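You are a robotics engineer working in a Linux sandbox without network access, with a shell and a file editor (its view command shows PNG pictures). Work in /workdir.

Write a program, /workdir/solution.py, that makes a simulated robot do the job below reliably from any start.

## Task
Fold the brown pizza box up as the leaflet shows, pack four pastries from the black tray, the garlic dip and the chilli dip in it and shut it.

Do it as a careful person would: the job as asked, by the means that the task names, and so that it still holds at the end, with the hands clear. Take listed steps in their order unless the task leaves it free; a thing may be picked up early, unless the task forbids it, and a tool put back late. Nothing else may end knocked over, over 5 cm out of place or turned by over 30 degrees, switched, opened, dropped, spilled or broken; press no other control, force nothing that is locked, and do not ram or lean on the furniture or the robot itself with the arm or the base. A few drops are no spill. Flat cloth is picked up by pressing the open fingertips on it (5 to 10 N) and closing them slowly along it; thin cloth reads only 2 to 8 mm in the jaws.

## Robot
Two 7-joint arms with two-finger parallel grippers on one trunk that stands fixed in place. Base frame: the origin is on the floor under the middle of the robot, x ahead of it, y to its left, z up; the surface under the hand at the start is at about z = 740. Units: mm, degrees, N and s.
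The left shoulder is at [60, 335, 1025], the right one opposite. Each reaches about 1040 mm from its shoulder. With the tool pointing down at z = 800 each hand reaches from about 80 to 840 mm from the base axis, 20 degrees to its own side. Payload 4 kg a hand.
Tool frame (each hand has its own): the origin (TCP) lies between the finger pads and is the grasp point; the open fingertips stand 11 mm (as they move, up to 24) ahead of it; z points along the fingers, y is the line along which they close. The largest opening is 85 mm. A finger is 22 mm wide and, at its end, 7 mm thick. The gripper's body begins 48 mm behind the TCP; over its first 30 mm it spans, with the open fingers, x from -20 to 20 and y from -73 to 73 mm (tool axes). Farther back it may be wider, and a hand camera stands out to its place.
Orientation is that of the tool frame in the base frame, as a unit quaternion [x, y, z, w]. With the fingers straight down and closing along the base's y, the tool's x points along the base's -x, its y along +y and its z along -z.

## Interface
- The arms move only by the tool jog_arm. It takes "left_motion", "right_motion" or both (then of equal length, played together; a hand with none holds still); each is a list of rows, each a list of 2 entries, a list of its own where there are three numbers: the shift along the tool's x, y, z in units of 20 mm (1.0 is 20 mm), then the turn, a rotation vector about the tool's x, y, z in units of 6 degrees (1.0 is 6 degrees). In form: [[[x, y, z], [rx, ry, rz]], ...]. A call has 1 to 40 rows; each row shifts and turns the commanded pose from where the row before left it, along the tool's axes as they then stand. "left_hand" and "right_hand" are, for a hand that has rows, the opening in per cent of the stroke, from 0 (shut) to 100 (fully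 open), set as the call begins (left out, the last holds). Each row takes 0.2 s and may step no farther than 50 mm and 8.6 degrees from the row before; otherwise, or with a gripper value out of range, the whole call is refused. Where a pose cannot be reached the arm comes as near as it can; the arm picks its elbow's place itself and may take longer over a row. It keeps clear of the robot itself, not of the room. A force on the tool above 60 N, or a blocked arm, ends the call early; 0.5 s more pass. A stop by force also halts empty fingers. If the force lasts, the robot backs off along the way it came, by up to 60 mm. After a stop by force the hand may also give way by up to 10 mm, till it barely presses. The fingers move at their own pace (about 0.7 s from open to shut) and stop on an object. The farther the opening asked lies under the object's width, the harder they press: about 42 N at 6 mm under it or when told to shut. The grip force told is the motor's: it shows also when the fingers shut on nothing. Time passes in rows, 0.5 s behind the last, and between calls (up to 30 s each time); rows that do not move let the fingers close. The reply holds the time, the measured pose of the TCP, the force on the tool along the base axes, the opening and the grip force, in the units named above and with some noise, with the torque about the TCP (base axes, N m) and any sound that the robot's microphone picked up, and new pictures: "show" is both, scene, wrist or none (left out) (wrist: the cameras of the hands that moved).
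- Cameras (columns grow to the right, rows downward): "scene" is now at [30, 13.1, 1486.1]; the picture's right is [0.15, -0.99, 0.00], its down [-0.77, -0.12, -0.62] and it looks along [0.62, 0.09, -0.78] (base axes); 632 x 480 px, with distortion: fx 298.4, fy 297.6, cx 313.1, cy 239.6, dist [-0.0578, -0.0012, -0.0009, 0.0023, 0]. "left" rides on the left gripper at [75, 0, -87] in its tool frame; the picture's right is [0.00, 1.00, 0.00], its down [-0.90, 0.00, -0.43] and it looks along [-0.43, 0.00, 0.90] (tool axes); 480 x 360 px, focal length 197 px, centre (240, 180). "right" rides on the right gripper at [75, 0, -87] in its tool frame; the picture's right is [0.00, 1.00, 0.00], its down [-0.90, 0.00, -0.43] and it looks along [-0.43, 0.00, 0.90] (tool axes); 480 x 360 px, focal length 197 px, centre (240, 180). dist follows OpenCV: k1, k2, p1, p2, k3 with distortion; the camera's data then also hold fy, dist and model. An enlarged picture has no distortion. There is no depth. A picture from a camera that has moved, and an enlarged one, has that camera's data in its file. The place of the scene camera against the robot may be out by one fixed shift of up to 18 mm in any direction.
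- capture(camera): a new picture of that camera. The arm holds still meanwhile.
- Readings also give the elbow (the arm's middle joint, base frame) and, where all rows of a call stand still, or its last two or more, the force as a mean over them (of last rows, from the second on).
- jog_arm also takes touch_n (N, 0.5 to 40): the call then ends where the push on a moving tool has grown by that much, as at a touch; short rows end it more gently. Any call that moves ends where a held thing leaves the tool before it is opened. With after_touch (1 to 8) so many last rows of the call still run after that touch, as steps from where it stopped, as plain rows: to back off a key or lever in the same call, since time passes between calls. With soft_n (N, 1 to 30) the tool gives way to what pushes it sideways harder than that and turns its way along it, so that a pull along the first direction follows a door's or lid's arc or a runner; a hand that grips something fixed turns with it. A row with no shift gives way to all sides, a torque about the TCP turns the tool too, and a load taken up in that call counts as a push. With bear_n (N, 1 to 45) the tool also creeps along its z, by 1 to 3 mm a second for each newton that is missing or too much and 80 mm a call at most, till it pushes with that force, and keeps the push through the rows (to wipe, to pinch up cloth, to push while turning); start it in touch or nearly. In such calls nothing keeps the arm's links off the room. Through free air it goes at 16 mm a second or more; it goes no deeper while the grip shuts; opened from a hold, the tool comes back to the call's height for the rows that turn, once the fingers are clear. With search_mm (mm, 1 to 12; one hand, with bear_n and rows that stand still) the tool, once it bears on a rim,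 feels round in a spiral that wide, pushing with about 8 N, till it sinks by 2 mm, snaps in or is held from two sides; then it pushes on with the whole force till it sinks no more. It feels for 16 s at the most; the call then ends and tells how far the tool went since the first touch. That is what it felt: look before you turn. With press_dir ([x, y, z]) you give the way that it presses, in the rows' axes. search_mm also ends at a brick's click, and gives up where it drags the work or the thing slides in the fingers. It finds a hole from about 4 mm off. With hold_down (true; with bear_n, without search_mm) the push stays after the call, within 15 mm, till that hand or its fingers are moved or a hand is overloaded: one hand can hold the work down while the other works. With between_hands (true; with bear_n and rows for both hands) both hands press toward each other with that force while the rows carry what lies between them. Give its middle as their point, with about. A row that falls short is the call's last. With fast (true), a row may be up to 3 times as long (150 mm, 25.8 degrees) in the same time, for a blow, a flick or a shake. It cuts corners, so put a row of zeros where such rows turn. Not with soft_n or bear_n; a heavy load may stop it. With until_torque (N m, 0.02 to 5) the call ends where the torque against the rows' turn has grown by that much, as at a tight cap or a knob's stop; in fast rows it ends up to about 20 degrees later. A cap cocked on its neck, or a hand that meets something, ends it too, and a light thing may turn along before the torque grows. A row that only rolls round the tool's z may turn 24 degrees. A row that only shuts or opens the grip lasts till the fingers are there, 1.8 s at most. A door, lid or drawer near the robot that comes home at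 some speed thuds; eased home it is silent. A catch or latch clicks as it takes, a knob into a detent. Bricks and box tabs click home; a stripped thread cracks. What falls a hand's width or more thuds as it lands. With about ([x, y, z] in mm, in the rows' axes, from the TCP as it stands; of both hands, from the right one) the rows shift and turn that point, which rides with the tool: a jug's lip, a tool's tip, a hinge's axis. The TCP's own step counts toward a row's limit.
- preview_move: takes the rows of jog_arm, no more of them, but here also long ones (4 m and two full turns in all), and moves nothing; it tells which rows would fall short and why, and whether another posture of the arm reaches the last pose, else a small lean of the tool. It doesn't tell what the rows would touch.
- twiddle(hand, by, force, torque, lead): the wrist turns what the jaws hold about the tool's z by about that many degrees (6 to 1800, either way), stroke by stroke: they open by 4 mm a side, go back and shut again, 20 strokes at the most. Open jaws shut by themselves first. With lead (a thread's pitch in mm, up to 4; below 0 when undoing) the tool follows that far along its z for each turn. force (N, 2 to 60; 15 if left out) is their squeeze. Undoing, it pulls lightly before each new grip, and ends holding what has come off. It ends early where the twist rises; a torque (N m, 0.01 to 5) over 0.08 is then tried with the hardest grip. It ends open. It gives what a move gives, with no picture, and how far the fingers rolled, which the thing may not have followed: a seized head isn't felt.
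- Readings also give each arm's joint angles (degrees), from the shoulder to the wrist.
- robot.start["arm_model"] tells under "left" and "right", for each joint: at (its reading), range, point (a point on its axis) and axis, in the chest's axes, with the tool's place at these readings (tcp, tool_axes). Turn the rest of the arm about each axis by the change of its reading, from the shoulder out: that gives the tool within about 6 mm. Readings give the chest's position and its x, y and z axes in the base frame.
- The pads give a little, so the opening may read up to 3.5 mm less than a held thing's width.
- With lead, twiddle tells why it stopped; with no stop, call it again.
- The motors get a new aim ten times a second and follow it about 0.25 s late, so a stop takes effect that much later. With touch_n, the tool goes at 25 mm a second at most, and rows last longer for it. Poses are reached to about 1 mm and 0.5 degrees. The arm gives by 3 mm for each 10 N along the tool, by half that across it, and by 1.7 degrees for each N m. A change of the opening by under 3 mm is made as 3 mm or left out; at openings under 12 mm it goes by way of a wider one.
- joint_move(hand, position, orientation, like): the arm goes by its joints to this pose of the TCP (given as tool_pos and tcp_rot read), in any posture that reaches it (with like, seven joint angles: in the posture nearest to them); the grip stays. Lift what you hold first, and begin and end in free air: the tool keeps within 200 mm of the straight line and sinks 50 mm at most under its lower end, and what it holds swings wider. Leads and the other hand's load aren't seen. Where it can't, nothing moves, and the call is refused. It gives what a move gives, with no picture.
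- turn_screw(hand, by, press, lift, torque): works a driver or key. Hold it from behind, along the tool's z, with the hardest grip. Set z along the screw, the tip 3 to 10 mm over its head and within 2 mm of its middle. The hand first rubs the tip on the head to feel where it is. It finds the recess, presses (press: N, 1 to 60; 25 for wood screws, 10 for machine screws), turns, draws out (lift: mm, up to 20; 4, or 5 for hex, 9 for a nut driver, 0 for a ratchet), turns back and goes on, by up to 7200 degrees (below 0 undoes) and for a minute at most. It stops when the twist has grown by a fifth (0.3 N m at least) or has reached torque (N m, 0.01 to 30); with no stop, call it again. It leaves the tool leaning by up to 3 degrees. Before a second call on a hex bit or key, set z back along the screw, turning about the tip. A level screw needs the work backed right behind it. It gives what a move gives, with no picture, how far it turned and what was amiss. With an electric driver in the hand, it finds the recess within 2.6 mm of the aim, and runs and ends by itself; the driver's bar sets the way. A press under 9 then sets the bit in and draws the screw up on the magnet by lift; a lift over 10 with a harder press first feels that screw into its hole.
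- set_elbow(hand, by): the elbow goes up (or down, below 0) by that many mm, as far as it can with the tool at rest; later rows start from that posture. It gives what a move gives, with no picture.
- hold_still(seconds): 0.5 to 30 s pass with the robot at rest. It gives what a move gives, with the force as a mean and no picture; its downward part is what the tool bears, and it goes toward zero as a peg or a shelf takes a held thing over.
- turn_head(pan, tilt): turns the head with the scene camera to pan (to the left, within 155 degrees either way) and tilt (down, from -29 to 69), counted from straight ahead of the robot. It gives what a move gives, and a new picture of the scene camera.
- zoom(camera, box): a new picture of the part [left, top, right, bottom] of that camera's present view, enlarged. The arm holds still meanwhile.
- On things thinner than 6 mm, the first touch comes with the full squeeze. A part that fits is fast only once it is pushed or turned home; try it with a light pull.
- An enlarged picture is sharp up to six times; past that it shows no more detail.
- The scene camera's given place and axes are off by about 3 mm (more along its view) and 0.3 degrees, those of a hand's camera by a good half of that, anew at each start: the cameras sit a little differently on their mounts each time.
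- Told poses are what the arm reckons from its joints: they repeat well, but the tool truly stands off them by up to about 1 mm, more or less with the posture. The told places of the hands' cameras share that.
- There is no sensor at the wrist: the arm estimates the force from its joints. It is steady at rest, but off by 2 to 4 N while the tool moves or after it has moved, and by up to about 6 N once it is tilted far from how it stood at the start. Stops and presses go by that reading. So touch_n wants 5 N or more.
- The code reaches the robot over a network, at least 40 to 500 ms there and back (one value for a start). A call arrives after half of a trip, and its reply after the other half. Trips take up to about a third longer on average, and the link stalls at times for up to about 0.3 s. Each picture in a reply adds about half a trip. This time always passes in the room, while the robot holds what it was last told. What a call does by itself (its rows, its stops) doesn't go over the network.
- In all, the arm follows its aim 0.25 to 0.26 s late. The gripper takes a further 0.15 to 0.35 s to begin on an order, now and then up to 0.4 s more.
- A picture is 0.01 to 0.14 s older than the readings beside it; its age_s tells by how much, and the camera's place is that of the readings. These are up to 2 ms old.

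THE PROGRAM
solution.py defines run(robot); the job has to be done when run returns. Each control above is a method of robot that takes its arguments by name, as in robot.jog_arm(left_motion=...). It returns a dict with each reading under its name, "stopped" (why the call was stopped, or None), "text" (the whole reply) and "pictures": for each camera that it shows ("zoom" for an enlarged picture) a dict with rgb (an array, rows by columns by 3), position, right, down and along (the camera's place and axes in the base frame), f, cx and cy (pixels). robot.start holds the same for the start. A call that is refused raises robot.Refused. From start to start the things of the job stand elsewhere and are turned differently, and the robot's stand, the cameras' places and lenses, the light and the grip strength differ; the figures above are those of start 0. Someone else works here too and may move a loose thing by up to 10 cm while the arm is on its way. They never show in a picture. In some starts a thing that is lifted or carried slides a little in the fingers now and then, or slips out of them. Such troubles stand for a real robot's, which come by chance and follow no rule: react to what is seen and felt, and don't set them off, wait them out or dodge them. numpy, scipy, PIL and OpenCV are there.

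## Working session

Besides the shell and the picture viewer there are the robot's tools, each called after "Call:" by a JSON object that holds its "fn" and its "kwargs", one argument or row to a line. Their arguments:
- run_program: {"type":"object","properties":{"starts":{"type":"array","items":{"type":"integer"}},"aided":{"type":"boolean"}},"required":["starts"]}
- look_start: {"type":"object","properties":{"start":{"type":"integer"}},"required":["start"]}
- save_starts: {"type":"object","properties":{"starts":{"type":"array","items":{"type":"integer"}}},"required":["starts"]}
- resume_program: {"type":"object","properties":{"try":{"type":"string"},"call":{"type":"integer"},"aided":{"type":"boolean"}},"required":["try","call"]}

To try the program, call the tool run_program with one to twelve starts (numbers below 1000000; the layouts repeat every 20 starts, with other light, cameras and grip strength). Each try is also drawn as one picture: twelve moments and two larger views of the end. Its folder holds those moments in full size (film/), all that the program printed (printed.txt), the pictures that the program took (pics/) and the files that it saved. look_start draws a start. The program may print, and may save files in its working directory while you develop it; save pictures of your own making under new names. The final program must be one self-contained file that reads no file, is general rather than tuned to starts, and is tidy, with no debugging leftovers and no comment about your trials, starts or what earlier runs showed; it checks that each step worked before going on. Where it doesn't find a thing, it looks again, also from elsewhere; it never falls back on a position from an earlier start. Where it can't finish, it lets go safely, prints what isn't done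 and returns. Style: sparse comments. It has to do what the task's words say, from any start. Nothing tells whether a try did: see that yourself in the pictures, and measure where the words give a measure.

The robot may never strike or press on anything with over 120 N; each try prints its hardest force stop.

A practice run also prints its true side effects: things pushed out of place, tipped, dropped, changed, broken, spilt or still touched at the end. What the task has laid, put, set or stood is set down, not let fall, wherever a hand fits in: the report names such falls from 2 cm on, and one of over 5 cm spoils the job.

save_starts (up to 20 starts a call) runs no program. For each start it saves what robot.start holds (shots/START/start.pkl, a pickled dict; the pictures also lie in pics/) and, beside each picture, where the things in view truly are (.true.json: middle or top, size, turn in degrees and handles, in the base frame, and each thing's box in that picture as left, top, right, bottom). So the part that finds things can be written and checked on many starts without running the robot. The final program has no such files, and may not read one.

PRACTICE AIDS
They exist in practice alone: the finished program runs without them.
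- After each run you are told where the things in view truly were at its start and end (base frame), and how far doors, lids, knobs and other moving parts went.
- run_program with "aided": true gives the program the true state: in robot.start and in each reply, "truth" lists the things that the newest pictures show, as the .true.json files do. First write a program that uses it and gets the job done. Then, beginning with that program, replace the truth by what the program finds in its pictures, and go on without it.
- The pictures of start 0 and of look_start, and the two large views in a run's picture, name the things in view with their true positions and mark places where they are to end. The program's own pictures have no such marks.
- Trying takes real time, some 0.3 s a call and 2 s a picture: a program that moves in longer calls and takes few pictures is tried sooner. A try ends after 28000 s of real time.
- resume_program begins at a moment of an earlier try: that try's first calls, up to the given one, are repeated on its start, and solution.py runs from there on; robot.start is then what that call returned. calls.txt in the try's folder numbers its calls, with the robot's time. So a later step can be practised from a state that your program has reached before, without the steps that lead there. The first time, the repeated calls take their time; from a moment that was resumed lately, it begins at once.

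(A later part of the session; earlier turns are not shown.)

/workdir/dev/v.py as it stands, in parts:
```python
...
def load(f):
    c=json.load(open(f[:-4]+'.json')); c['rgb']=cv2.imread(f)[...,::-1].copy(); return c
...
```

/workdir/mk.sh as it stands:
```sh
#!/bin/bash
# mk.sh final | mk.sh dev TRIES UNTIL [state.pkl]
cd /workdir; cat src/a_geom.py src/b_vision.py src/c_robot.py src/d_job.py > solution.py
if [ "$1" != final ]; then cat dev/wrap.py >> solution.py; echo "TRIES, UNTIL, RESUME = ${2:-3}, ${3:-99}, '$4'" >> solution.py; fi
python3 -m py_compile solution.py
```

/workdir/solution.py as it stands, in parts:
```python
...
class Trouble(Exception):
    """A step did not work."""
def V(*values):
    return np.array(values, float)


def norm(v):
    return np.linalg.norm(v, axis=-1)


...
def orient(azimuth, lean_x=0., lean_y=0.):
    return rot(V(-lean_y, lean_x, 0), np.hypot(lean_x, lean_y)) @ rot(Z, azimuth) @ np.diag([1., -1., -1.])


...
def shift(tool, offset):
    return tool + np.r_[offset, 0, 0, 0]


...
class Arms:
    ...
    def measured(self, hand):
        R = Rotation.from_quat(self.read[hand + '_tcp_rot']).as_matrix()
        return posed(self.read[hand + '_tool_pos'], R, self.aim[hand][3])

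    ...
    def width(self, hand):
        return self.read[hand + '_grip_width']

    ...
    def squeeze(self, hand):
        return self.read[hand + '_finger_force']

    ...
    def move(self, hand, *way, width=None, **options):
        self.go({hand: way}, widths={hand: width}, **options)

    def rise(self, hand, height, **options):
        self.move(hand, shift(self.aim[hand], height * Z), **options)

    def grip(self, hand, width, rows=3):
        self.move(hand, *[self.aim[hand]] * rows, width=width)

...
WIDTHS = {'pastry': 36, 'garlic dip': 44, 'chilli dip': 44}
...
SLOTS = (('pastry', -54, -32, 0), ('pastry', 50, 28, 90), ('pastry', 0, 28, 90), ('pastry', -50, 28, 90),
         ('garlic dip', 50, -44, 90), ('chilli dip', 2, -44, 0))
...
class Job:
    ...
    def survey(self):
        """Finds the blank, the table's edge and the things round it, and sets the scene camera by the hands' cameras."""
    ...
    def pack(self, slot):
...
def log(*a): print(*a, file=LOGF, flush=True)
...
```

Call:
{"fn": "run_program", "kwargs": {
  "starts": [38],
  "aided": true
}}

```text
start 38: the program ran to its end; ended at 171 s after 433 calls; force stops 0; side effects: none; picture: runs/046_start38/film.png
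truly, at the start (base frame, mm): brown pizza box middle [454.0, -78.0, 741.0], turned -5.0 degrees; pastry middle [417.0, 380.0, 755.0], turned 108.0 degrees; brown pizza box inside top [454.0, -76.0, 743.0], turned -5.0 degrees; pastry middle [615.0, 429.0, 755.0], turned 99.0 degrees; pastry middle [549.0, 412.0, 755.0], turned 102.0 degrees; pastry middle [483.0, 396.0, 755.0], turned 105.0 degrees; garlic dip middle [447.0, -390.0, 756.0], turned 115.0 degrees; chilli dip middle [529.0, -352.0, 756.0], turned 115.0 degrees; brown pizza box front wall middle [444.0, -185.0, 741.0], turned to -0.0 degrees (shut 90.0, open 0.0); brown pizza box lid flap middle [482.0, 228.0, 741.0], turned to 0.0 degrees (shut 90.0, open 0.0); brown pizza box wall top middle [441.0, -213.0, 741.0], turned to -0.0 degrees (shut 90.0, open 0.0); brown pizza box left side middle [327.0, -66.0, 741.0], turned to 0.0 degrees (shut 90.0, open 0.0); brown pizza box inner wall middle [438.0, -242.0, 741.0], turned to -0.0 degrees (shut 90.0, open 0.0); brown pizza box right side middle [580.0, -90.0, 741.0], turned to 0.0 degrees (shut 90.0, open 0.0); black tray middle [516.0, 404.0, 745.0], turned 104.0 degrees; brown pizza box back wall middle [464.0, 29.0, 741.0], turned to -0.0 degrees (shut 90.0, open 0.0)
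truly, at the end (base frame, mm): brown pizza box middle [454.0, -78.0, 741.0], turned -5.0 degrees; pastry middle [419.0, 379.0, 755.0], turned 108.0 degrees; brown pizza box inside top [454.0, -76.0, 743.0], turned -5.0 degrees; pastry middle [615.0, 429.0, 755.0], turned 99.0 degrees; pastry middle [549.0, 412.0, 755.0], turned 102.0 degrees; pastry middle [482.0, 395.0, 755.0], turned 105.0 degrees; garlic dip middle [447.0, -390.0, 756.0], turned 115.0 degrees; chilli dip middle [529.0, -352.0, 756.0], turned 115.0 degrees; black tray middle [516.0, 404.0, 745.0], turned 104.0 degrees; white tray middle [488.0, -371.0, 745.0], turned 115.0 degrees; brown pizza box lid flap middle [482.0, 228.0, 741.0], turned to 0.0 degrees (shut 90.0, open 0.0); brown pizza box inner wall middle [438.0, -242.0, 741.0], turned to -0.0 degrees (shut 90.0, open 0.0); brown pizza box lid middle [473.0, 131.0, 741.0], turned to 0.0 degrees (shut 90.0, open 0.0); brown pizza box wall top middle [441.0, -213.0, 741.0], turned to -0.0 degrees (shut 90.0, open 0.0); brown pizza box left lid wing middle [357.0, 145.0, 741.0], turned to 0.0 degrees (shut 90.0, open 0.0); brown pizza box right lid wing middle [590.0, 123.0, 741.0], turned to 0.0 degrees (shut 90.0, open 0.0)
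truly, parts that move: brown pizza box front wall turns from 90 (shut) to 0 (open) degrees: -0 at the start, -0 to -0 on the way, -0 at the end; brown pizza box lid flap turns from 90 (shut) to 0 (open) degrees: 0 at the start, 0 to 0 on the way, 0 at the end; brown pizza box wall top turns from 90 (shut) to 0 (open) degrees: -0 at the start, -0 to -0 on the way, -0 at the end; brown pizza box left side turns from 90 (shut) to 0 (open) degrees: 0 at the start, 0 to 0 on the way, 0 at the end; brown pizza box inner wall turns from 90 (shut) to 0 (open) degrees: -0 at the start, -0 to -0 on the way, -0 at the end; brown pizza box right side turns from 90 (shut) to 0 (open) degrees: 0 at the start, 0 to 0 on the way, 0 at the end; brown pizza box back wall turns from 90 (shut) to 0 (open) degrees: -0 at the start, -0 to -0 on the way, -0 at the end; brown pizza box left front ear turns from 90 (shut) to 0 (open) degrees: -0 at the start, -0 to -0 on the way, -0 at the end
```

```bash
cd /workdir; grep SERIES runs/046_start38/log.txt | cut -c8-40 | tr '\n' '|'; rm -rf runs/046_start38/pics; python3 -c "
import numpy as np,glob
from PIL import Image
fs=sorted(glob.glob('runs/046_start38/grip*.npy'))
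ks=[]
for f in fs:
    g=np.load(f)
    k=g[:,148:156].mean(1).astype(np.uint8)
    ks.append(np.vstack([np.repeat(k,6,0),np.full((4,480,3),255,np.uint8)]))
cols=[np.vstack(ks[i*8:i*8+8]) for i in range(3)]
Image.fromarray(np.hstack(cols)).save('/tmp/a.png')
"
```

```text
1 0 34.1/2 34.1/2 2.1000000000000|1 1 33.6/2 33.6/2 2.1000000000000|1 2 34.3/2 34.1/1 2.0999999999999|1 3 33.6/2 34.1/2 2.2000000000000|1 4 33.6/2 33.6/2 2.2000000000000|1 5 34.1/1 33.6/2 2.0999999999999|1 6 33.6/2 33.6/2 2.1000000000000|1 7 34.1/2 34.1/1 2.1999999999999|1 8 33.6/2 33.6/2 2.3000000000000|1 9 34.1/2 33.1/1 2.2000000000000|1 10 33.6/1 31.9/6 2.099999999999|1 11 33.1/2 33.1/2 2.400000000000|2 0 34.1/2 34.1/2 2.0999999999999|2 1 33.6/2 33.6/2 2.2000000000000|2 2 34.1/1 33.6/2 2.1000000000000|2 3 34.1/1 33.6/1 2.1999999999999|2 4 34.1/1 34.1/2 2.2000000000000|2 5 33.6/2 33.6/2 2.2999999999999|2 6 34.1/1 34.1/2 2.0999999999999|2 7 33.6/2 33.6/2 2.0999999999999|2 8 34.1/2 33.6/2 2.2000000000000|2 9 34.1/2 34.1/2 2.0999999999999|2 10 34.1/2 34.1/2 2.100000000000|2 11 33.6/1 33.6/2 2.399999999999|
```

View /tmp/a.png

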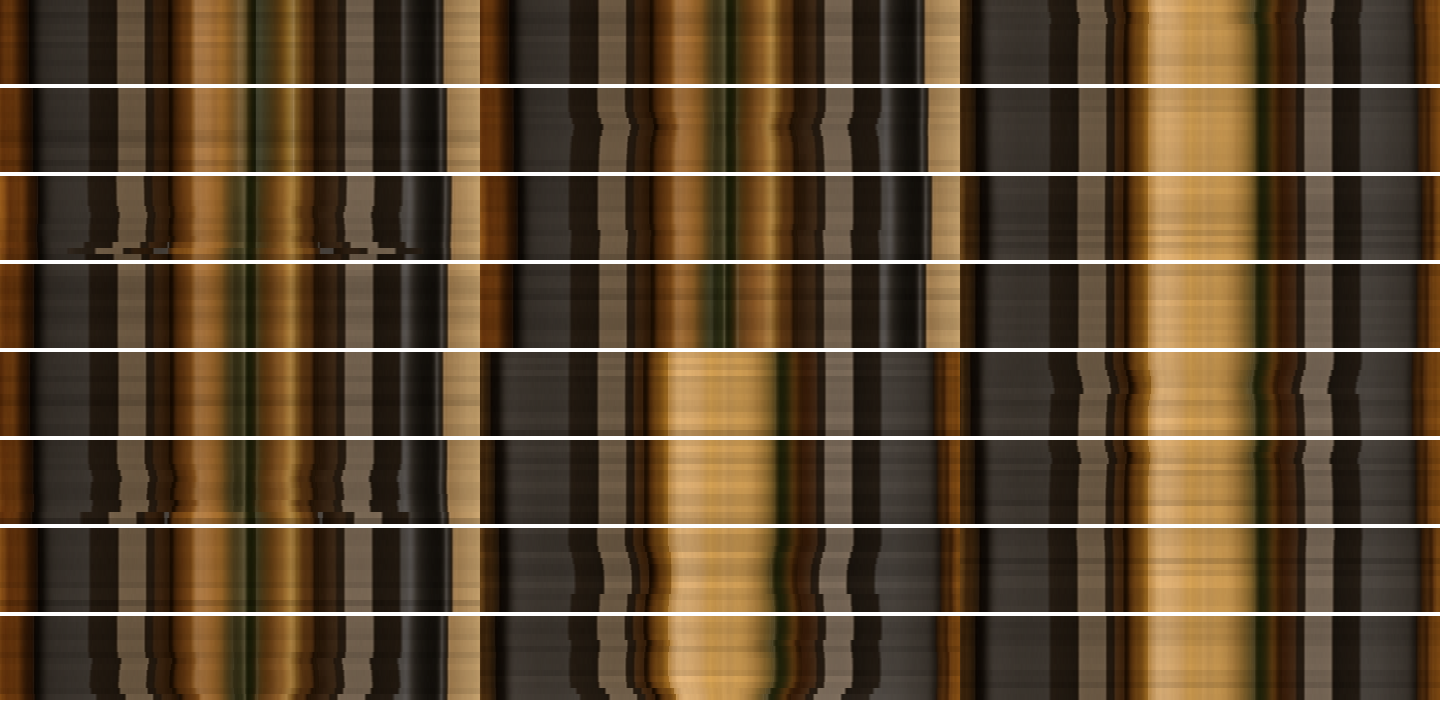

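```bash
cd /workdir; python3 -c "
import numpy as np,glob,cv2
from PIL import Image
np.set_printoptions(precision=1,suppress=True,linewidth=200)
fs=sorted(glob.glob('runs/046_start38/grip*.npy'))
for f in fs:
    g=np.load(f).astype(np.float32)
    k=g[:,120:180].mean(1).mean(2)
    def edge(row,a,b,s):
        d=s*np.gradient(row)[a:b]; i=d.argmax(); w=d[max(0,i-2):i+3].clip(0); return a+(np.arange(max(0,i-2),max(0,i-2)+len(w))*w).sum()/w.sum()
    gap=np.array([edge(r,350,400,-1)-edge(r,90,135,1) for r in k])
    print(f[-8:-4], (gap-255)/5.3)
g=np.load('runs/046_start38/grip1_02.npy'); h=np.load('runs/046_start38/grip2_02.npy')
Image.fromarray(np.vstack([np.hstack([g[i] for i in (2,10,12)]),np.hstack([h[i] for i in (0,8,11)])])).save('/tmp/a.png')
"
```

```text
1_00 [-2.  -2.2 -2.6 -2.7 -2.6 -2.6 -2.  -2.7 -1.7 -1.4 -2.7 -2.2 -2.7 -1.4]
1_01 [-2.2 -3.  -3.1 -2.8 -2.8 -2.9 -2.6 -2.6 -3.1 -3.  -2.8 -2.1 -2.1 -2.1]
1_02 [-1.8 -0.6 -2.4 -2.4 -2.5 -3.1 -2.5 -2.7 -3.  -2.1 -3.1 -1.2  6.4 -1.3]
1_03 [-1.7 -2.9 -2.8 -1.3 -2.2 -2.4 -2.1 -1.9 -1.9 -2.1 -2.4 -2.4 -1.1 -2.4]
1_04 [-2.8 -2.8 -2.6 -1.9 -2.3 -2.3 -2.6 -2.6 -3.  -2.6 -2.5 -2.3 -2.6 -2.3]
1_05 [-2.4 -2.  -2.  -2.6 -2.6 -3.  -1.  -3.5 -2.3 -3.  -3.2 -3.2  1.   1. ]
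1_06 [-2.8 -3.1 -2.1 -3.  -3.  -3.  -2.6 -2.8 -3.  -2.8 -2.8 -3.1 -2.8 -2.8]
1_07 [-2.1 -2.2 -2.  -2.7 -1.5 -0.6 -2.2 -3.2 -3.4 -3.  -2.5 -2.1 -3.  -5.7]
1_08 [-2.6 -3.  -3.1 -2.6 -3.  -1.3 -2.1 -3.1 -3.1 -2.8 -2.6 -2.5 -2.8 -2.8]
1_09 [-2.7 -2.7 -2.8 -2.6 -2.4 -3.2 -4.3 -3.2 -3.5 -2.3 -2.8 -2.8 -3.  -2.7]
1_10 [-2.4 -2.8 -1.1 -2.6 -2.5 -2.8 -1.2 -2.4 -2.6 -2.7 -3.2 -1.5 -2.8 -2.6]
1_11 [-2.8 -3.3 -3.1 -3.4 -2.1 -3.2 -2.7 -2.1 -2.5 -2.8 -2.1 -2.5 -1.8 -2.8]
2_00 [-0.3 -0.   0.2  0.  -0.2 -0.3 -0.3 -0.3 -0.2 -0.2 -0.2 -0.2 -0.3 -0.3]
2_01 [-1.6 -0.2 -0.5 -0.9 -0.3 -0.3 -0.3 -0.3 -0.2 -0.2 -0.4 -0.3 -0.5 -0.4]
2_02 [-0.6 -0.2 -2.7  0.1 -0.8 -1.7 -1.6 -3.6 -3.4 -3.6 -3.4 -0.6 -0.6 -0.4]
2_03 [ 0.2 -0.1  0.  -0.8 -0.6 -1.1 -0.7 -0.4 -0.4 -0.2 -0.2 -0.5 -3.8 -4.2]
2_04 [-0.1  0.4 -1.5 -0.7 -0.1 -0.2 -0.5 -0.4 -0.4 -0.5 -0.1 -0.   0.   0. ]
2_05 [-1.8 -0.4 -0.2 -0.2 -0.4 -0.2 -0.2 -0.4 -0.4 -0.2 -0.2 -0.2 -0.2 -0.2]
2_06 [-0.6 -1.1 -1.1 -0.2 -0.2 -0.3 -1.2  0.  -1.2 -0.9 -1.2 -1.2 -1.1 -1.1]
2_07 [-0.3 -0.2 -0.2 -0.3 -0.2 -0.3 -0.2 -0.3 -1.3 -2.5  0.1  0.1 -0.1 -1. ]
2_08 [-0.1 -0.1 -1.1 -0.6 -1.1 -1.7 -1.9 -0.6 -0.3 -0.4 -0.5 -0.2 -0.5 -0.5]
2_09 [-1.1 -0.5 -0.8 -1.4 -1.8 -0.4 -0.2 -0.2 -0.2 -1.1  0.1 -0.1 -0.3 -0. ]
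2_10 [-0.1 -0.8 -1.1  0.6 -0.3 -0.1 -0.3  0.1 -0.3 -0.1 -1.2 -0.1  0.2 -1.2]
2_11 [-1.6 -1.6 -0.3 -0.2 -0.2 -3.1 -2.9 -0.9 -3.2 -0.7 -0.6 -2.8 -0.7 -0.4]
```

View /tmp/a.png

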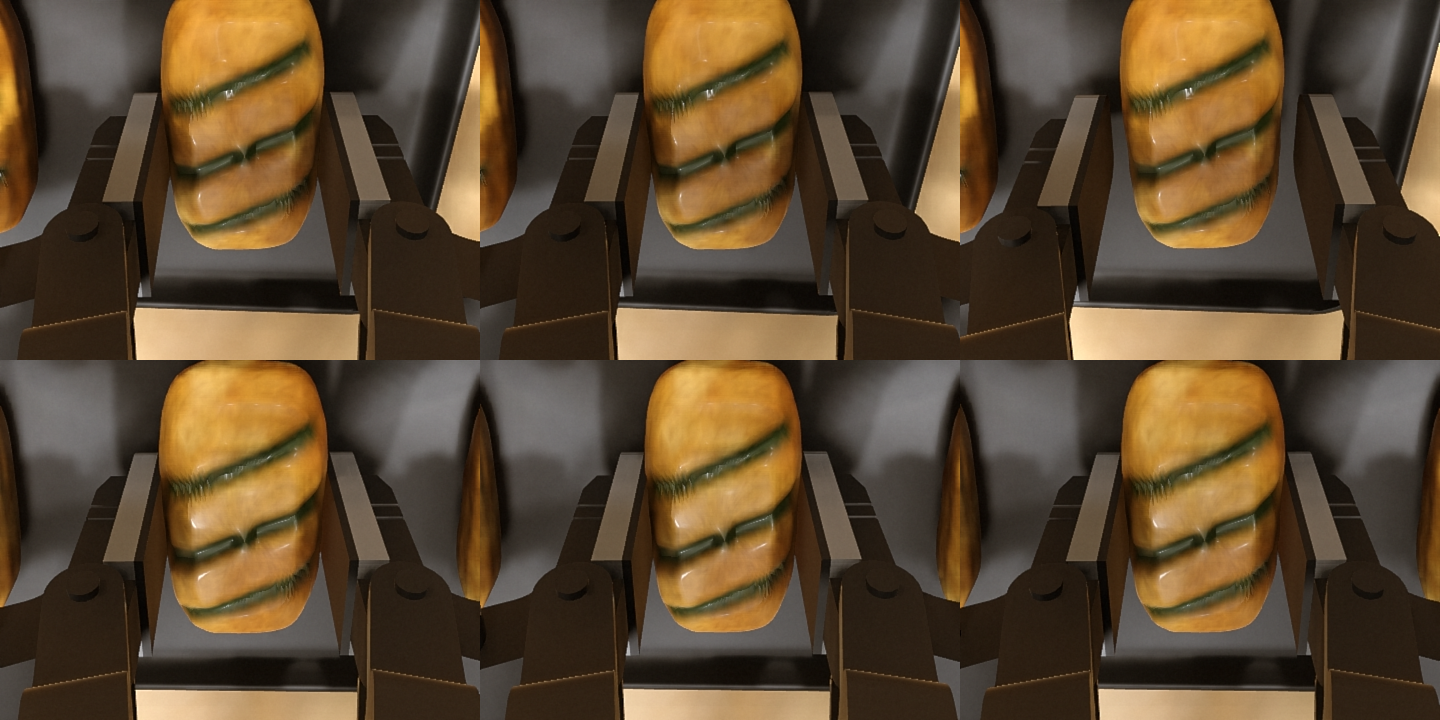

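```bash
cd /workdir
cat > dev/q4.py <<'E'

def run(robot):
    job = Job(robot); job.survey(); arms = job.arms
    used = []
    outside = job.outside
    job.outside = lambda *a: [t for t in outside(*a) if all(norm(t[:2] - u[:2]) > 25 for u in used)]
    def probe(hand, tool, opening, width):
        used.append(tool)
        arms.move(hand, shift(tool, 45 * Z), width=opening)
        arms.move(hand, shift(tool, 30 * Z), tool, step=10)
        across, out = orient(*tool[3:])[:, 1], []
        for k in range(14 if width == 36 else 10):
            at = shift(tool, across * (1.2, 0, -1.2, 0)[k % 4])
            arms.move(hand, at, width=width + 12)
            s = ''
            try:
                arms.taken_at[hand] = at[2]
                arms.move(hand, *[shift(at, z * Z) for z in (1, 2.5, 4, 5.5, 7, 10, 16, 24)], width=32.5 if width == 36 else 39.5, show='wrist')
                m = arms.measured(hand)
                t = min((t for t in arms.read['truth'] if t['name'] in WIDTHS), key=lambda t: norm(t['centre'] - m[:3]))
                s += f"{arms.width(hand):.1f}/{arms.squeeze(hand):.0f}h{t['centre'][2] - (m[2] - at[2]) - (755 if width == 36 else 756):.0f}"
            except Trouble as e:
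                s += ' T:' + str(e)[25:50]
            arms.taken_at.pop(hand)
            arms.move(hand, shift(at, 4 * Z), step=8)
            arms.grip(hand, width + 12, 1)
            out.append(s)
        log('SERIES', f'{tool[2]:.0f}', *out)
        arms.rise(hand, 80)
        raise Trouble('done')
    job.grip_lightly = probe
    for k in range(6):
        with contextlib.suppress(Trouble):
            job.pack(SLOTS[k])
E
./mk.sh dev 1 && cat dev/q4.py >> solution.py
```

```text
(no output)
```

Call:
{"fn": "run_program", "kwargs": {
  "starts": [100,102,38],
  "aided": true
}}

```text
start 100: the program ran to its end; ended at 510 s after 347 calls; force stops 0; side effects: pz roll0 broken; pz roll1 broken; pz roll3 broken; picture: runs/047_start100/film.png
truly, at the start (base frame, mm): brown pizza box middle [574.0, 121.0, 741.0], turned 174.0 degrees; pastry middle [722.0, 479.0, 755.0], turned 80.0 degrees; brown pizza box inside top [573.0, 120.0, 743.0], turned 174.0 degrees; pastry middle [587.0, 491.0, 755.0], turned 86.0 degrees; pastry middle [655.0, 485.0, 755.0], turned 83.0 degrees; pastry middle [519.0, 498.0, 755.0], turned 89.0 degrees; garlic dip middle [555.0, -332.0, 756.0], turned 104.0 degrees; chilli dip middle [643.0, -310.0, 756.0], turned 104.0 degrees; black tray middle [621.0, 488.0, 745.0], turned 85.0 degrees; brown pizza box right lid wing middle [436.0, -79.0, 741.0], turned to 0.0 degrees (shut 90.0, open 0.0); brown pizza box lid middle [553.0, -87.0, 741.0], turned to 0.0 degrees (shut 90.0, open 0.0); brown pizza box right back ear middle [437.0, 28.0, 741.0], turned to 0.0 degrees (shut 90.0, open 0.0); brown pizza box lid flap middle [543.0, -184.0, 741.0], turned to 0.0 degrees (shut 90.0, open 0.0); brown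 pizza box back wall middle [563.0, 14.0, 741.0], turned to -0.0 degrees (shut 90.0, open 0.0); brown pizza box inner wall middle [590.0, 285.0, 741.0], turned to -0.0 degrees (shut 90.0, open 0.0); brown pizza box right front ear middle [458.0, 241.0, 741.0], turned to -0.0 degrees (shut 90.0, open 0.0)
truly, at the end (base frame, mm): brown pizza box middle [574.0, 121.0, 741.0], turned 174.0 degrees; pastry middle [725.0, 479.0, 755.0], turned 80.0 degrees; brown pizza box inside top [573.0, 120.0, 743.0], turned 174.0 degrees; pastry middle [588.0, 491.0, 755.0], turned 85.0 degrees; pastry middle [657.0, 485.0, 755.0], turned 83.0 degrees; pastry middle [521.0, 498.0, 755.0], turned 88.0 degrees; garlic dip middle [555.0, -331.0, 756.0], turned 112.0 degrees; chilli dip middle [642.0, -313.0, 756.0], turned 110.0 degrees; white tray middle [599.0, -321.0, 745.0], turned 104.0 degrees; black tray middle [621.0, 488.0, 745.0], turned 85.0 degrees; brown pizza box lid flap middle [543.0, -184.0, 741.0], turned to 0.0 degrees (shut 90.0, open 0.0); brown pizza box left lid wing middle [669.0, -102.0, 741.0], turned to 0.0 degrees (shut 90.0, open 0.0); brown pizza box inner wall middle [590.0, 285.0, 741.0], turned to -0.0 degrees (shut 90.0, open 0.0); brown pizza box lid middle [553.0, -87.0, 741.0], turned to 0.0 degrees (shut 90.0, open 0.0); brown pizza box wall top middle [587.0, 257.0, 741.0], turned to -0.0 degrees (shut 90.0, open 0.0); brown pizza box left front ear middle [711.0, 216.0, 741.0], turned to -0.0 degrees (shut 90.0, open 0.0)
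truly, parts that move: brown pizza box right lid wing turns from 90 (shut) to 0 (open) degrees: 0 at the start, 0 to 0 on the way, 0 at the end; brown pizza box lid turns from 90 (shut) to 0 (open) degrees: 0 at the start, 0 to 0 on the way, 0 at the end; brown pizza box right back ear turns from 90 (shut) to 0 (open) degrees: 0 at the start, 0 to 0 on the way, 0 at the end; brown pizza box lid flap turns from 90 (shut) to 0 (open) degrees: 0 at the start, 0 to 0 on the way, 0 at the end; brown pizza box back wall turns from 90 (shut) to 0 (open) degrees: -0 at the start, -0 to -0 on the way, -0 at the end; brown pizza box inner wall turns from 90 (shut) to 0 (open) degrees: -0 at the start, -0 to -0 on the way, -0 at the end; brown pizza box right front ear turns from 90 (shut) to 0 (open) degrees: -0 at the start, -0 to -0 on the way, -0 at the end; brown pizza box left lid wing turns from 90 (shut) to 0 (open) degrees: 0 at the start, 0 to 0 on the way, 0 at the end

start 102: the program ran to its end; ended at 576 s after 352 calls; force stops 0; side effects: pz roll0 broken; pz roll2 broken; picture: runs/047_start102/film.png
truly, at the start (base frame, mm): brown pizza box middle [448.0, -27.0, 741.0], turned -180.0 degrees; pastry middle [636.0, 313.0, 755.0], turned -76.0 degrees; brown pizza box inside top [448.0, -28.0, 743.0], turned -180.0 degrees; pastry middle [569.0, 300.0, 755.0], turned -79.0 degrees; pastry middle [502.0, 288.0, 755.0], turned -82.0 degrees; pastry middle [435.0, 276.0, 755.0], turned -85.0 degrees; garlic dip middle [561.0, -423.0, 756.0], turned 97.0 degrees; chilli dip middle [650.0, -411.0, 756.0], turned 97.0 degrees; black tray middle [535.0, 294.0, 745.0], turned -80.0 degrees; brown pizza box left back ear middle [576.0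, -133.0, 741.0], turned to 0.0 degrees (shut 90.0, open 0.0); brown pizza box back wall middle [449.0, -134.0, 741.0], turned to -0.0 degrees (shut 90.0, open 0.0); brown pizza box left lid wing middle [566.0, -239.0, 741.0], turned to 0.0 degrees (shut 90.0, open 0.0); brown pizza box lid middle [449.0, -236.0, 741.0], turned to 0.0 degrees (shut 90.0, open 0.0); brown pizza box inner wall middle [448.0, 138.0, 741.0], turned to -0.0 degrees (shut 90.0, open 0.0); brown pizza box left side middle [576.0, -26.0, 741.0], turned to 0.0 degrees (shut 90.0, open 0.0); brown pizza box left front ear middle [575.0, 81.0, 741.0], turned to -0.0 degrees (shut 90.0, open 0.0)
truly, at the end (base frame, mm): brown pizza box middle [448.0, -27.0, 741.0], turned -180.0 degrees; pastry middle [633.0, 313.0, 755.0], turned -76.0 degrees; brown pizza box inside top [448.0, -28.0, 743.0], turned -180.0 degrees; pastry middle [567.0, 299.0, 755.0], turned -79.0 degrees; pastry middle [501.0, 290.0, 755.0], turned -80.0 degrees; pastry middle [435.0, 276.0, 755.0], turned -85.0 degrees; garlic dip middle [560.0, -418.0, 756.0], turned 99.0 degrees; chilli dip middle [617.0, -407.0, 756.0], turned 99.0 degrees; white tray middle [606.0, -417.0, 745.0], turned 97.0 degrees; black tray middle [535.0, 294.0, 745.0], turned -80.0 degrees; brown pizza box left lid wing middle [566.0, -239.0, 741.0], turned to 0.0 degrees (shut 90.0, open 0.0); brown pizza box lid flap middle [449.0, -333.0, 741.0], turned to 0.0 degrees (shut 90.0, open 0.0); brown pizza box left front ear middle [575.0, 81.0, 741.0], turned to -0.0 degrees (shut 90.0, open 0.0); brown pizza box lid middle [449.0, -236.0, 741.0], turned to 0.0 degrees (shut 90.0, open 0.0); brown pizza box inner wall middle [448.0, 138.0,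 741.0], turned to -0.0 degrees (shut 90.0, open 0.0); brown pizza box wall top middle [448.0, 109.0, 741.0], turned to -0.0 degrees (shut 90.0, open 0.0)
truly, parts that move: brown pizza box left back ear turns from 90 (shut) to 0 (open) degrees: 0 at the start, 0 to 0 on the way, 0 at the end; brown pizza box back wall turns from 90 (shut) to 0 (open) degrees: -0 at the start, -0 to -0 on the way, -0 at the end; brown pizza box left lid wing turns from 90 (shut) to 0 (open) degrees: 0 at the start, 0 to 0 on the way, 0 at the end; brown pizza box lid turns from 90 (shut) to 0 (open) degrees: 0 at the start, 0 to 0 on the way, 0 at the end; brown pizza box inner wall turns from 90 (shut) to 0 (open) degrees: -0 at the start, -0 to -0 on the way, -0 at the end; brown pizza box left side turns from 90 (shut) to 0 (open) degrees: 0 at the start, 0 to 0 on the way, 0 at the end; brown pizza box left front ear turns from 90 (shut) to 0 (open) degrees: -0 at the start, -0 to -0 on the way, -0 at the end; brown pizza box lid flap turns from 90 (shut) to 0 (open) degrees: 0 at the start, 0 to 0 on the way, 0 at the end

start 38: the program ran to its end; ended at 442 s after 300 calls; force stops 0; side effects: none; picture: runs/047_start38/film.png
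truly, at the start (base frame, mm): brown pizza box middle [454.0, -78.0, 741.0], turned -5.0 degrees; pastry middle [417.0, 380.0, 755.0], turned 108.0 degrees; brown pizza box inside top [454.0, -76.0, 743.0], turned -5.0 degrees; pastry middle [615.0, 429.0, 755.0], turned 99.0 degrees; pastry middle [549.0, 412.0, 755.0], turned 102.0 degrees; pastry middle [483.0, 396.0, 755.0], turned 105.0 degrees; garlic dip middle [447.0, -390.0, 756.0], turned 115.0 degrees; chilli dip middle [529.0, -352.0, 756.0], turned 115.0 degrees; brown pizza box front wall middle [444.0, -185.0, 741.0], turned to -0.0 degrees (shut 90.0, open 0.0); brown pizza box lid flap middle [482.0, 228.0, 741.0], turned to 0.0 degrees (shut 90.0, open 0.0); brown pizza box wall top middle [441.0, -213.0, 741.0], turned to -0.0 degrees (shut 90.0, open 0.0); brown pizza box left side middle [327.0, -66.0, 741.0], turned to 0.0 degrees (shut 90.0, open 0.0); brown pizza box inner wall middle [438.0, -242.0, 741.0], turned to -0.0 degrees (shut 90.0, open 0.0); brown pizza box right side middle [580.0, -90.0, 741.0], turned to 0.0 degrees (shut 90.0, open 0.0); black tray middle [516.0, 404.0, 745.0], turned 104.0 degrees; brown pizza box back wall middle [464.0, 29.0, 741.0], turned to -0.0 degrees (shut 90.0, open 0.0)
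truly, at the end (base frame, mm): brown pizza box middle [454.0, -78.0, 741.0], turned -5.0 degrees; pastry middle [418.0, 377.0, 755.0], turned 106.0 degrees; brown pizza box inside top [454.0, -76.0, 743.0], turned -5.0 degrees; pastry middle [614.0, 428.0, 755.0], turned 98.0 degrees; pastry middle [547.0, 412.0, 755.0], turned 102.0 degrees; pastry middle [483.0, 395.0, 755.0], turned 104.0 degrees; garlic dip middle [449.0, -388.0, 756.0], turned 112.0 degrees; chilli dip middle [534.0, -350.0, 756.0], turned 112.0 degrees; white tray middle [488.0, -371.0, 745.0], turned 115.0 degrees; black tray middle [516.0, 404.0, 745.0], turned 104.0 degrees; brown pizza box inner wall middle [438.0, -242.0, 741.0], turned to -0.0 degrees (shut 90.0, open 0.0); brown pizza box right front ear middle [570.0, -197.0, 741.0], turned to -0.0 degrees (shut 90.0, open 0.0); brown pizza box wall top middle [441.0, -213.0, 741.0], turned to -0.0 degrees (shut 90.0, open 0.0); brown pizza box front wall middle [444.0, -185.0, 741.0], turned to -0.0 degrees (shut 90.0, open 0.0); brown pizza box lid flap middle [482.0, 228.0, 741.0], turned to 0.0 degrees (shut 90.0, open 0.0); brown pizza box right side middle [580.0, -90.0, 741.0], turned to 0.0 degrees (shut 90.0, open 0.0)
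truly, parts that move: brown pizza box front wall turns from 90 (shut) to 0 (open) degrees: -0 at the start, -0 to -0 on the way, -0 at the end; brown pizza box lid flap turns from 90 (shut) to 0 (open) degrees: 0 at the start, 0 to 0 on the way, 0 at the end; brown pizza box wall top turns from 90 (shut) to 0 (open) degrees: -0 at the start, -0 to -0 on the way, -0 at the end; brown pizza box left side turns from 90 (shut) to 0 (open) degrees: 0 at the start, 0 to 0 on the way, 0 at the end; brown pizza box inner wall turns from 90 (shut) to 0 (open) degrees: -0 at the start, -0 to -0 on the way, -0 at the end; brown pizza box right side turns from 90 (shut) to 0 (open) degrees: 0 at the start, 0 to 0 on the way, 0 at the end; brown pizza box back wall turns from 90 (shut) to 0 (open) degrees: -0 at the start, -0 to -0 on the way, -0 at the end; brown pizza box left front ear turns from 90 (shut) to 0 (open) degrees: -0 at the start, -0 to -0 on the way, -0 at the end
```

```bash
cd /workdir; for d in runs/047_*; do echo $d; grep SERIES $d/log.txt | cut -c8-330; rm -rf $d/pics; done
```

```text
runs/047_start100
771 33.1/2h-0  T:nd): the held thing left  32.8/0h-24 32.8/0h-24 32.8/0h-24 32.8/0h-24 32.8/0h-24 32.8/0h-24 32.8/0h-24 32.8/0h-24 32.8/0h-23 32.8/0h-23 32.8/0h-24 32.8/0h-23
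771  T:nd): the held thing left  32.8/1h-2 32.8/1h0 33.1/1h-2 33.1/0h0 32.4/2h-3 32.8/1h-2 32.8/0h0 33.1/1h0 33.1/0h0 33.1/0h-1 32.4/0h0 32.8/1h1 32.8/1h0
776  T:nd): the held thing left  32.8/2h-1 33.1/2h-2 32.8/2h-2  T:nd): the held thing left   T:nd): the held thing left  32.4/2h-1 32.8/1h-1 32.8/0h-1 33.1/0h-1 32.8/0h-24 32.8/0h-23 32.8/0h-24 32.8/0h-24
776  T:nd): the held thing left  32.4/1h-1 32.8/1h-0 32.8/0h-24 32.8/0h-24 32.8/0h-1 32.8/0h-24 32.8/0h-24 32.8/0h-24 32.8/0h-24 32.8/0h-23 32.8/0h-23 32.8/0h-23 32.8/0h-23
775 42.4/9h1 42.8/8h-0 42.4/10h-0 42.8/8h-1 42.8/8h1 42.8/7h-1 42.4/7h-2 42.4/8h1 42.4/7h-0 42.4/8h-0
775 42.8/8h-1 42.8/8h-1 42.8/7h-1 42.8/8h-1 42.8/7h-0 42.8/8h-1 42.4/7h-0 42.4/7h-1 42.4/8h1 42.0/8h2
runs/047_start102
776 32.8/2h-0 32.4/3h-1 32.8/3h-3 31.6/3h0 33.1/2h-1 32.4/3h-0 32.4/3h-0 32.8/2h-0 31.6/3h-0 33.1/2h-0 32.0/3h-0 32.4/2h1 32.8/1h1 32.4/3h1
771 32.4/2h1 32.4/2h1  T:nd): the held thing left  32.8/0h-3 32.8/0h-25 32.8/0h-25 32.8/0h-24 32.8/0h-24 32.8/0h-24 32.8/0h-24 32.8/0h-24 33.1/0h-24 33.1/0h-23 33.1/0h-23
771 32.4/2h-0 32.4/3h-0 32.8/2h0 32.0/3h-0 32.4/3h-1 32.4/2h-1 32.4/3h1  T:nd): the held thing left  33.1/0h-2 33.1/0h-25 32.4/0h-2 32.4/1h1 32.4/0h-0 32.4/0h-1
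771 33.1/2h-1 32.4/2h-1 32.8/2h0 32.4/3h-1 32.0/3h-1 32.4/2h-1 32.8/2h-0 32.0/3h-1 32.4/3h-1 32.4/3h0 32.0/2h0  T:nd): the held thing left  33.1/0h-2 33.1/0h-2
775 42.5/9h0 42.1/9h-1 42.1/8h0 42.1/11h-0 42.1/11h-2 41.7/12h-1 41.7/12h0 42.1/11h0 41.7/12h0 42.1/11h-0
775 42.1/11h-1 42.1/11h-1 42.1/12h-1 41.7/12h-1 42.1/10h1 42.1/11h0 42.1/10h-0 42.1/9h-1 42.1/9h-0 42.1/11h0
runs/047_start38
776 33.1/2h-1 33.1/3h-0  T:nd): the held thing left  33.1/2h-1  T:nd): the held thing left   T:nd): the held thing left  32.9/1h-1  T:nd): the held thing left  32.9/1h-2 28.1/14h-3 32.9/2h-1  T:nd): the held thing left   T:nd): the held thing left  32.9/1h-1
771 33.6/2h-1 33.1/2h-0 33.1/3h-3 33.6/2h-1 33.1/3h-1  T:nd): the held thing left  33.1/2h-1  T:nd): the held thing left  33.1/2h-0  T:nd): the held thing left  33.1/1h-1 33.1/2h-1 33.6/2h-0 33.1/2h1
771 33.6/2h-0 33.1/2h0  T:nd): the held thing left  33.1/2h-1  T:nd): the held thing left  33.6/2h-2 33.1/2h-0  T:nd): the held thing left  33.6/2h-1 33.1/3h-2  T:nd): the held thing left  33.1/2h-0  T:nd): the held thing left  33.1/2h-2
775 42.5/7h0 42.5/7h-1 42.5/6h0 42.5/6h-0 42.5/6h-1 42.5/6h1 42.5/6h0 42.5/6h-1 42.5/6h-0 42.5/6h1
770 42.7/5h1 42.5/6h1 42.5/6h1 42.5/6h-0 42.5/6h-1 42.5/6h-1 42.5/6h-0 42.5/6h0 42.5/5h1 42.5/6h0
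```

```bash
cd /workdir
python3 -c "
import numpy as np,glob,cv2
np.set_printoptions(precision=1,suppress=True,linewidth=200)
fs=sorted(glob.glob('runs/046_start38/grip*.npy'))
ref=np.load(fs[0])[0].astype(np.float32)
def sh(im,ref,x0,x1,y0,y1,m=28):
    r=cv2.matchTemplate(im[y0-8:y1+8,x0-m:x1+m],ref[y0:y1,x0:x1],cv2.TM_CCOEFF_NORMED); i,j=np.unravel_index(r.argmax(),r.shape)
    a,b,c=r[i,j-1:j+2] if 0<j<r.shape[1]-1 else (0,1,0); return j-m+.5*(c-a)/(2*b-a-c)
for f in fs:
    g=np.load(f).astype(np.float32)
    gap=np.array([sh(im,ref,345,395,150,230)-sh(im,ref,95,145,150,230) for im in g])/5.6
    wid=np.array([sh(im,g[0],300,340,30,80,12)-sh(im,g[0],145,185,30,80,12) for im in g])/4.6
    print(f[-8:-4], ' '.join(f'{v:4.1f}' for v in gap), '|', ' '.join(f'{v:4.1f}' for v in wid) if abs(gap-gap[0]).max()>.4 else '')
"
```

```text
1_00  0.0 -0.0 -0.0 -0.0 -0.0 -0.0 -0.0 -0.0 -0.0 -0.0 -0.0 -0.0 -0.0 -0.0 | 
1_01 -0.4 -0.4 -0.4 -0.4 -0.4 -0.4 -0.4 -0.4 -0.4 -0.4 -0.4 -0.4 -0.4 -0.4 | 
1_02  0.3  0.3  0.3  0.1  0.1 -0.4 -1.1 -0.7 -0.4 -0.3 -0.4  1.8  8.8  1.4 | -0.0 -0.0 -0.1 -0.1 -0.2 -1.0 -1.0 -0.4 -0.2 -0.2 -1.1 -0.6  0.1  0.3
1_03 -0.3 -0.3 -0.3 -0.3 -0.3 -0.3 -0.3 -0.2 -0.2 -0.2 -0.2 -0.2 -0.2 -0.2 | 
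1_04 -0.6 -0.6 -0.6 -0.6 -0.6 -0.5 -0.5 -0.5 -0.5 -0.5 -0.5 -0.5 -0.5 -0.5 | 
1_05  0.0  0.0  0.0  0.0 -0.4 -1.4 -1.8 -1.1 -1.0 -0.7 -1.8 -1.4  3.3  3.2 | -0.0  0.0  0.0  0.0 -0.8 -1.6 -2.1 -1.3 -0.7 -0.5 -2.5 -1.5 -0.5  0.2
1_06 -0.7 -0.7 -0.7 -0.7 -0.7 -0.7 -0.7 -0.7 -0.7 -0.6 -0.7 -0.7 -0.6 -0.6 | 
1_07 -0.0 -0.0 -0.0 -0.0  0.0  0.0 -0.3 -1.7 -1.1 -0.8 -0.7 -0.5 -1.1 -3.3 | -0.0  0.0  0.0  0.0  0.0 -0.0 -0.9 -1.6 -0.9 -0.4 -0.3 -0.3 -1.6 -4.1
1_08 -0.6 -0.6 -0.6 -0.6 -0.6 -0.6 -0.6 -0.6 -0.6 -0.6 -0.6 -0.6 -0.6 -0.6 | 
1_09 -0.1 -0.1 -0.1 -0.2 -0.6 -1.5 -2.4 -1.9 -1.1 -1.0 -1.0 -0.7 -0.7 -0.6 | -0.0 -0.0 -0.0 -0.0 -1.0 -1.8 -2.4 -1.7 -1.1 -0.5 -0.4 -0.4 -0.4 -0.4
1_10 -0.3 -0.3 -0.3 -0.3 -0.3 -0.3 -0.3 -0.3 -0.3 -1.3 -1.1 -1.1 -0.8 -0.8 | -0.0 -0.0 -0.0  0.0  0.0  0.0  0.0  0.0 -0.4 -0.9 -0.5 -0.4 -0.4 -0.4
1_11 -0.8 -0.8 -0.8 -0.8 -0.8 -0.8 -0.8 -0.8 -0.8 -0.8 -0.8 -0.8 -0.8 -0.8 | 
2_00 -0.2 -0.3 -0.3 -0.3 -0.3 -0.3 -0.2 -0.2 -0.2 -0.2 -0.2 -0.2 -0.3 -0.3 | 
2_01 -0.7 -0.7 -0.7 -0.6 -0.6 -0.6 -0.6 -0.6 -0.6 -0.7 -0.7 -0.6 -0.7 -0.6 | 
2_02 -0.0 -0.0 -0.1 -0.5 -1.4 -2.0 -2.5 -2.7 -2.8 -2.8 -2.8 -1.0 -1.0 -0.8 | -0.0  0.0 -0.0 -0.9 -1.8 -2.2 -2.5 -2.6 -2.6 -2.5 -2.1 -1.1 -0.7 -0.5
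2_03  0.0  0.0  0.0 -0.0 -1.1 -1.0 -0.7 -0.4 -0.4 -0.4 -0.5 -0.8 -3.3 -4.9 | -0.0 -0.0  0.0 -0.4 -1.4 -0.7 -0.4 -0.4 -0.4 -0.4 -0.5 -1.3 -3.9 -5.2
2_04  0.1  0.0 -0.7 -1.0 -0.5 -0.5 -0.4 -0.4 -0.3 -0.3 -0.3 -0.3 -0.3 -0.3 | -0.0 -0.1 -1.2 -0.9 -0.5 -0.4 -0.3 -0.1 -0.1 -0.1 -0.1 -0.1 -0.1 -0.1
2_05 -0.7 -0.7 -0.7 -0.7 -0.7 -0.7 -0.7 -0.6 -0.6 -0.6 -0.6 -0.6 -0.6 -0.6 | 
2_06 -0.1 -0.1 -0.1 -0.1 -0.1 -0.1 -0.1 -0.1 -0.1 -0.1 -0.1 -0.1 -0.1 -0.1 | 
2_07 -0.6 -0.6 -0.6 -0.6 -0.6 -0.6 -0.6 -0.5 -0.5 -0.5 -0.5 -0.5 -0.5 -0.5 | 
2_08 -0.0 -0.0 -0.3 -1.0 -1.8 -2.2 -2.5 -1.1 -0.9 -0.8 -0.6 -0.5 -0.4 -0.4 | -0.0 -0.0 -0.5 -1.3 -2.1 -2.3 -2.2 -1.3 -0.8 -0.4 -0.4 -0.4 -0.4 -0.4
2_09  0.0 -0.3 -1.1 -1.5 -0.8 -0.7 -0.7 -0.5 -0.4 -0.4 -0.3 -0.3 -0.3 -0.3 | -0.0 -0.5 -1.7 -1.3 -0.8 -0.5 -0.4 -0.4 -0.4 -0.4 -0.4 -0.4 -0.4 -0.4
2_10  0.3  0.3  0.0 -0.1 -0.1 -0.2 -0.2 -0.2 -0.3 -0.3 -0.3 -0.3 -0.2 -0.2 | -0.0 -0.0 -0.1 -0.4 -0.4 -0.3 -0.3 -0.3 -0.3 -0.3 -0.3 -0.3 -0.3 -0.2
2_11 -0.6 -0.6 -0.7 -0.7 -0.7 -0.6 -0.6 -0.6 -0.6 -0.6 -0.6 -0.6 -0.6 -0.6 | 
```

```bash
cd /workdir
cat > dev/q4.py <<'E'

def run(robot):
    job = Job(robot); job.survey(); arms = job.arms
    used, plan = [], [(35.0,), (35.3,), (35.6,), (35.2, 32.1)]
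    outside = job.outside
    job.outside = lambda *a: [t for t in outside(*a) if all(norm(t[:2] - u[:2]) > 25 for u in used)]
    def probe(hand, tool, opening, width):
        used.append(tool); seq = plan.pop(0)
        arms.move(hand, shift(tool, 45 * Z), width=opening)
        arms.move(hand, shift(tool, 30 * Z), tool, step=10)
        across, out = orient(*tool[3:])[:, 1], []
        for k in range(14):
            at = shift(tool, across * (1.2, 0, -1.2, 0)[k % 4])
            arms.move(hand, at, width=width + 14)
            t0 = arms.read['t']; arms.grip(hand, seq[0], 2)
            s = f"{arms.width(hand):.1f}" + ('!' if arms.read['t'] - t0 > 2.2 else '')
            try:
                arms.taken_at[hand] = at[2]
                if seq[1:]:
                    arms.move(hand, shift(at, 5 * Z), step=3)
                    t0 = arms.read['t']; arms.grip(hand, seq[1], 2)
                    s += f">{arms.width(hand):.1f}/{arms.squeeze(hand):.0f}" + ('!' if arms.read['t'] - t0 > 2.2 else '')
                arms.move(hand, shift(at, 12 * Z), shift(at, 36 * Z), shift(at, 71 * Z), at + V(0, 0, 36, 32, 0, 0), shift(at, 71 * Z), *[shift(at, 36 * Z)] * 8, step=35, show='wrist')
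                m = arms.measured(hand)
                t = min((t for t in arms.read['truth'] if t['name'] in WIDTHS), key=lambda t: norm(t['centre'] - m[:3]))
                s += f"h{t['centre'][2] - (m[2] - at[2]) - 755:.0f}" + (f"t{t['tilt']}" if t['tilt'] > 3 else '')
            except Trouble as e:
                s += 'T'
            arms.taken_at.pop(hand)
            arms.move(hand, shift(at, 12 * Z), shift(at, 1 * Z), step=12)
            arms.grip(hand, width + 14, 1)
            out.append(s)
        log('SERIES', seq, f'{tool[2]:.0f}', *out)
        arms.rise(hand, 80)
        raise Trouble('done')
    job.grip_lightly = probe
    for k in range(4):
        with contextlib.suppress(Trouble):
            job.pack(SLOTS[k])
E
./mk.sh dev 1 && cat dev/q4.py >> solution.py
```

```text
(no output)
```

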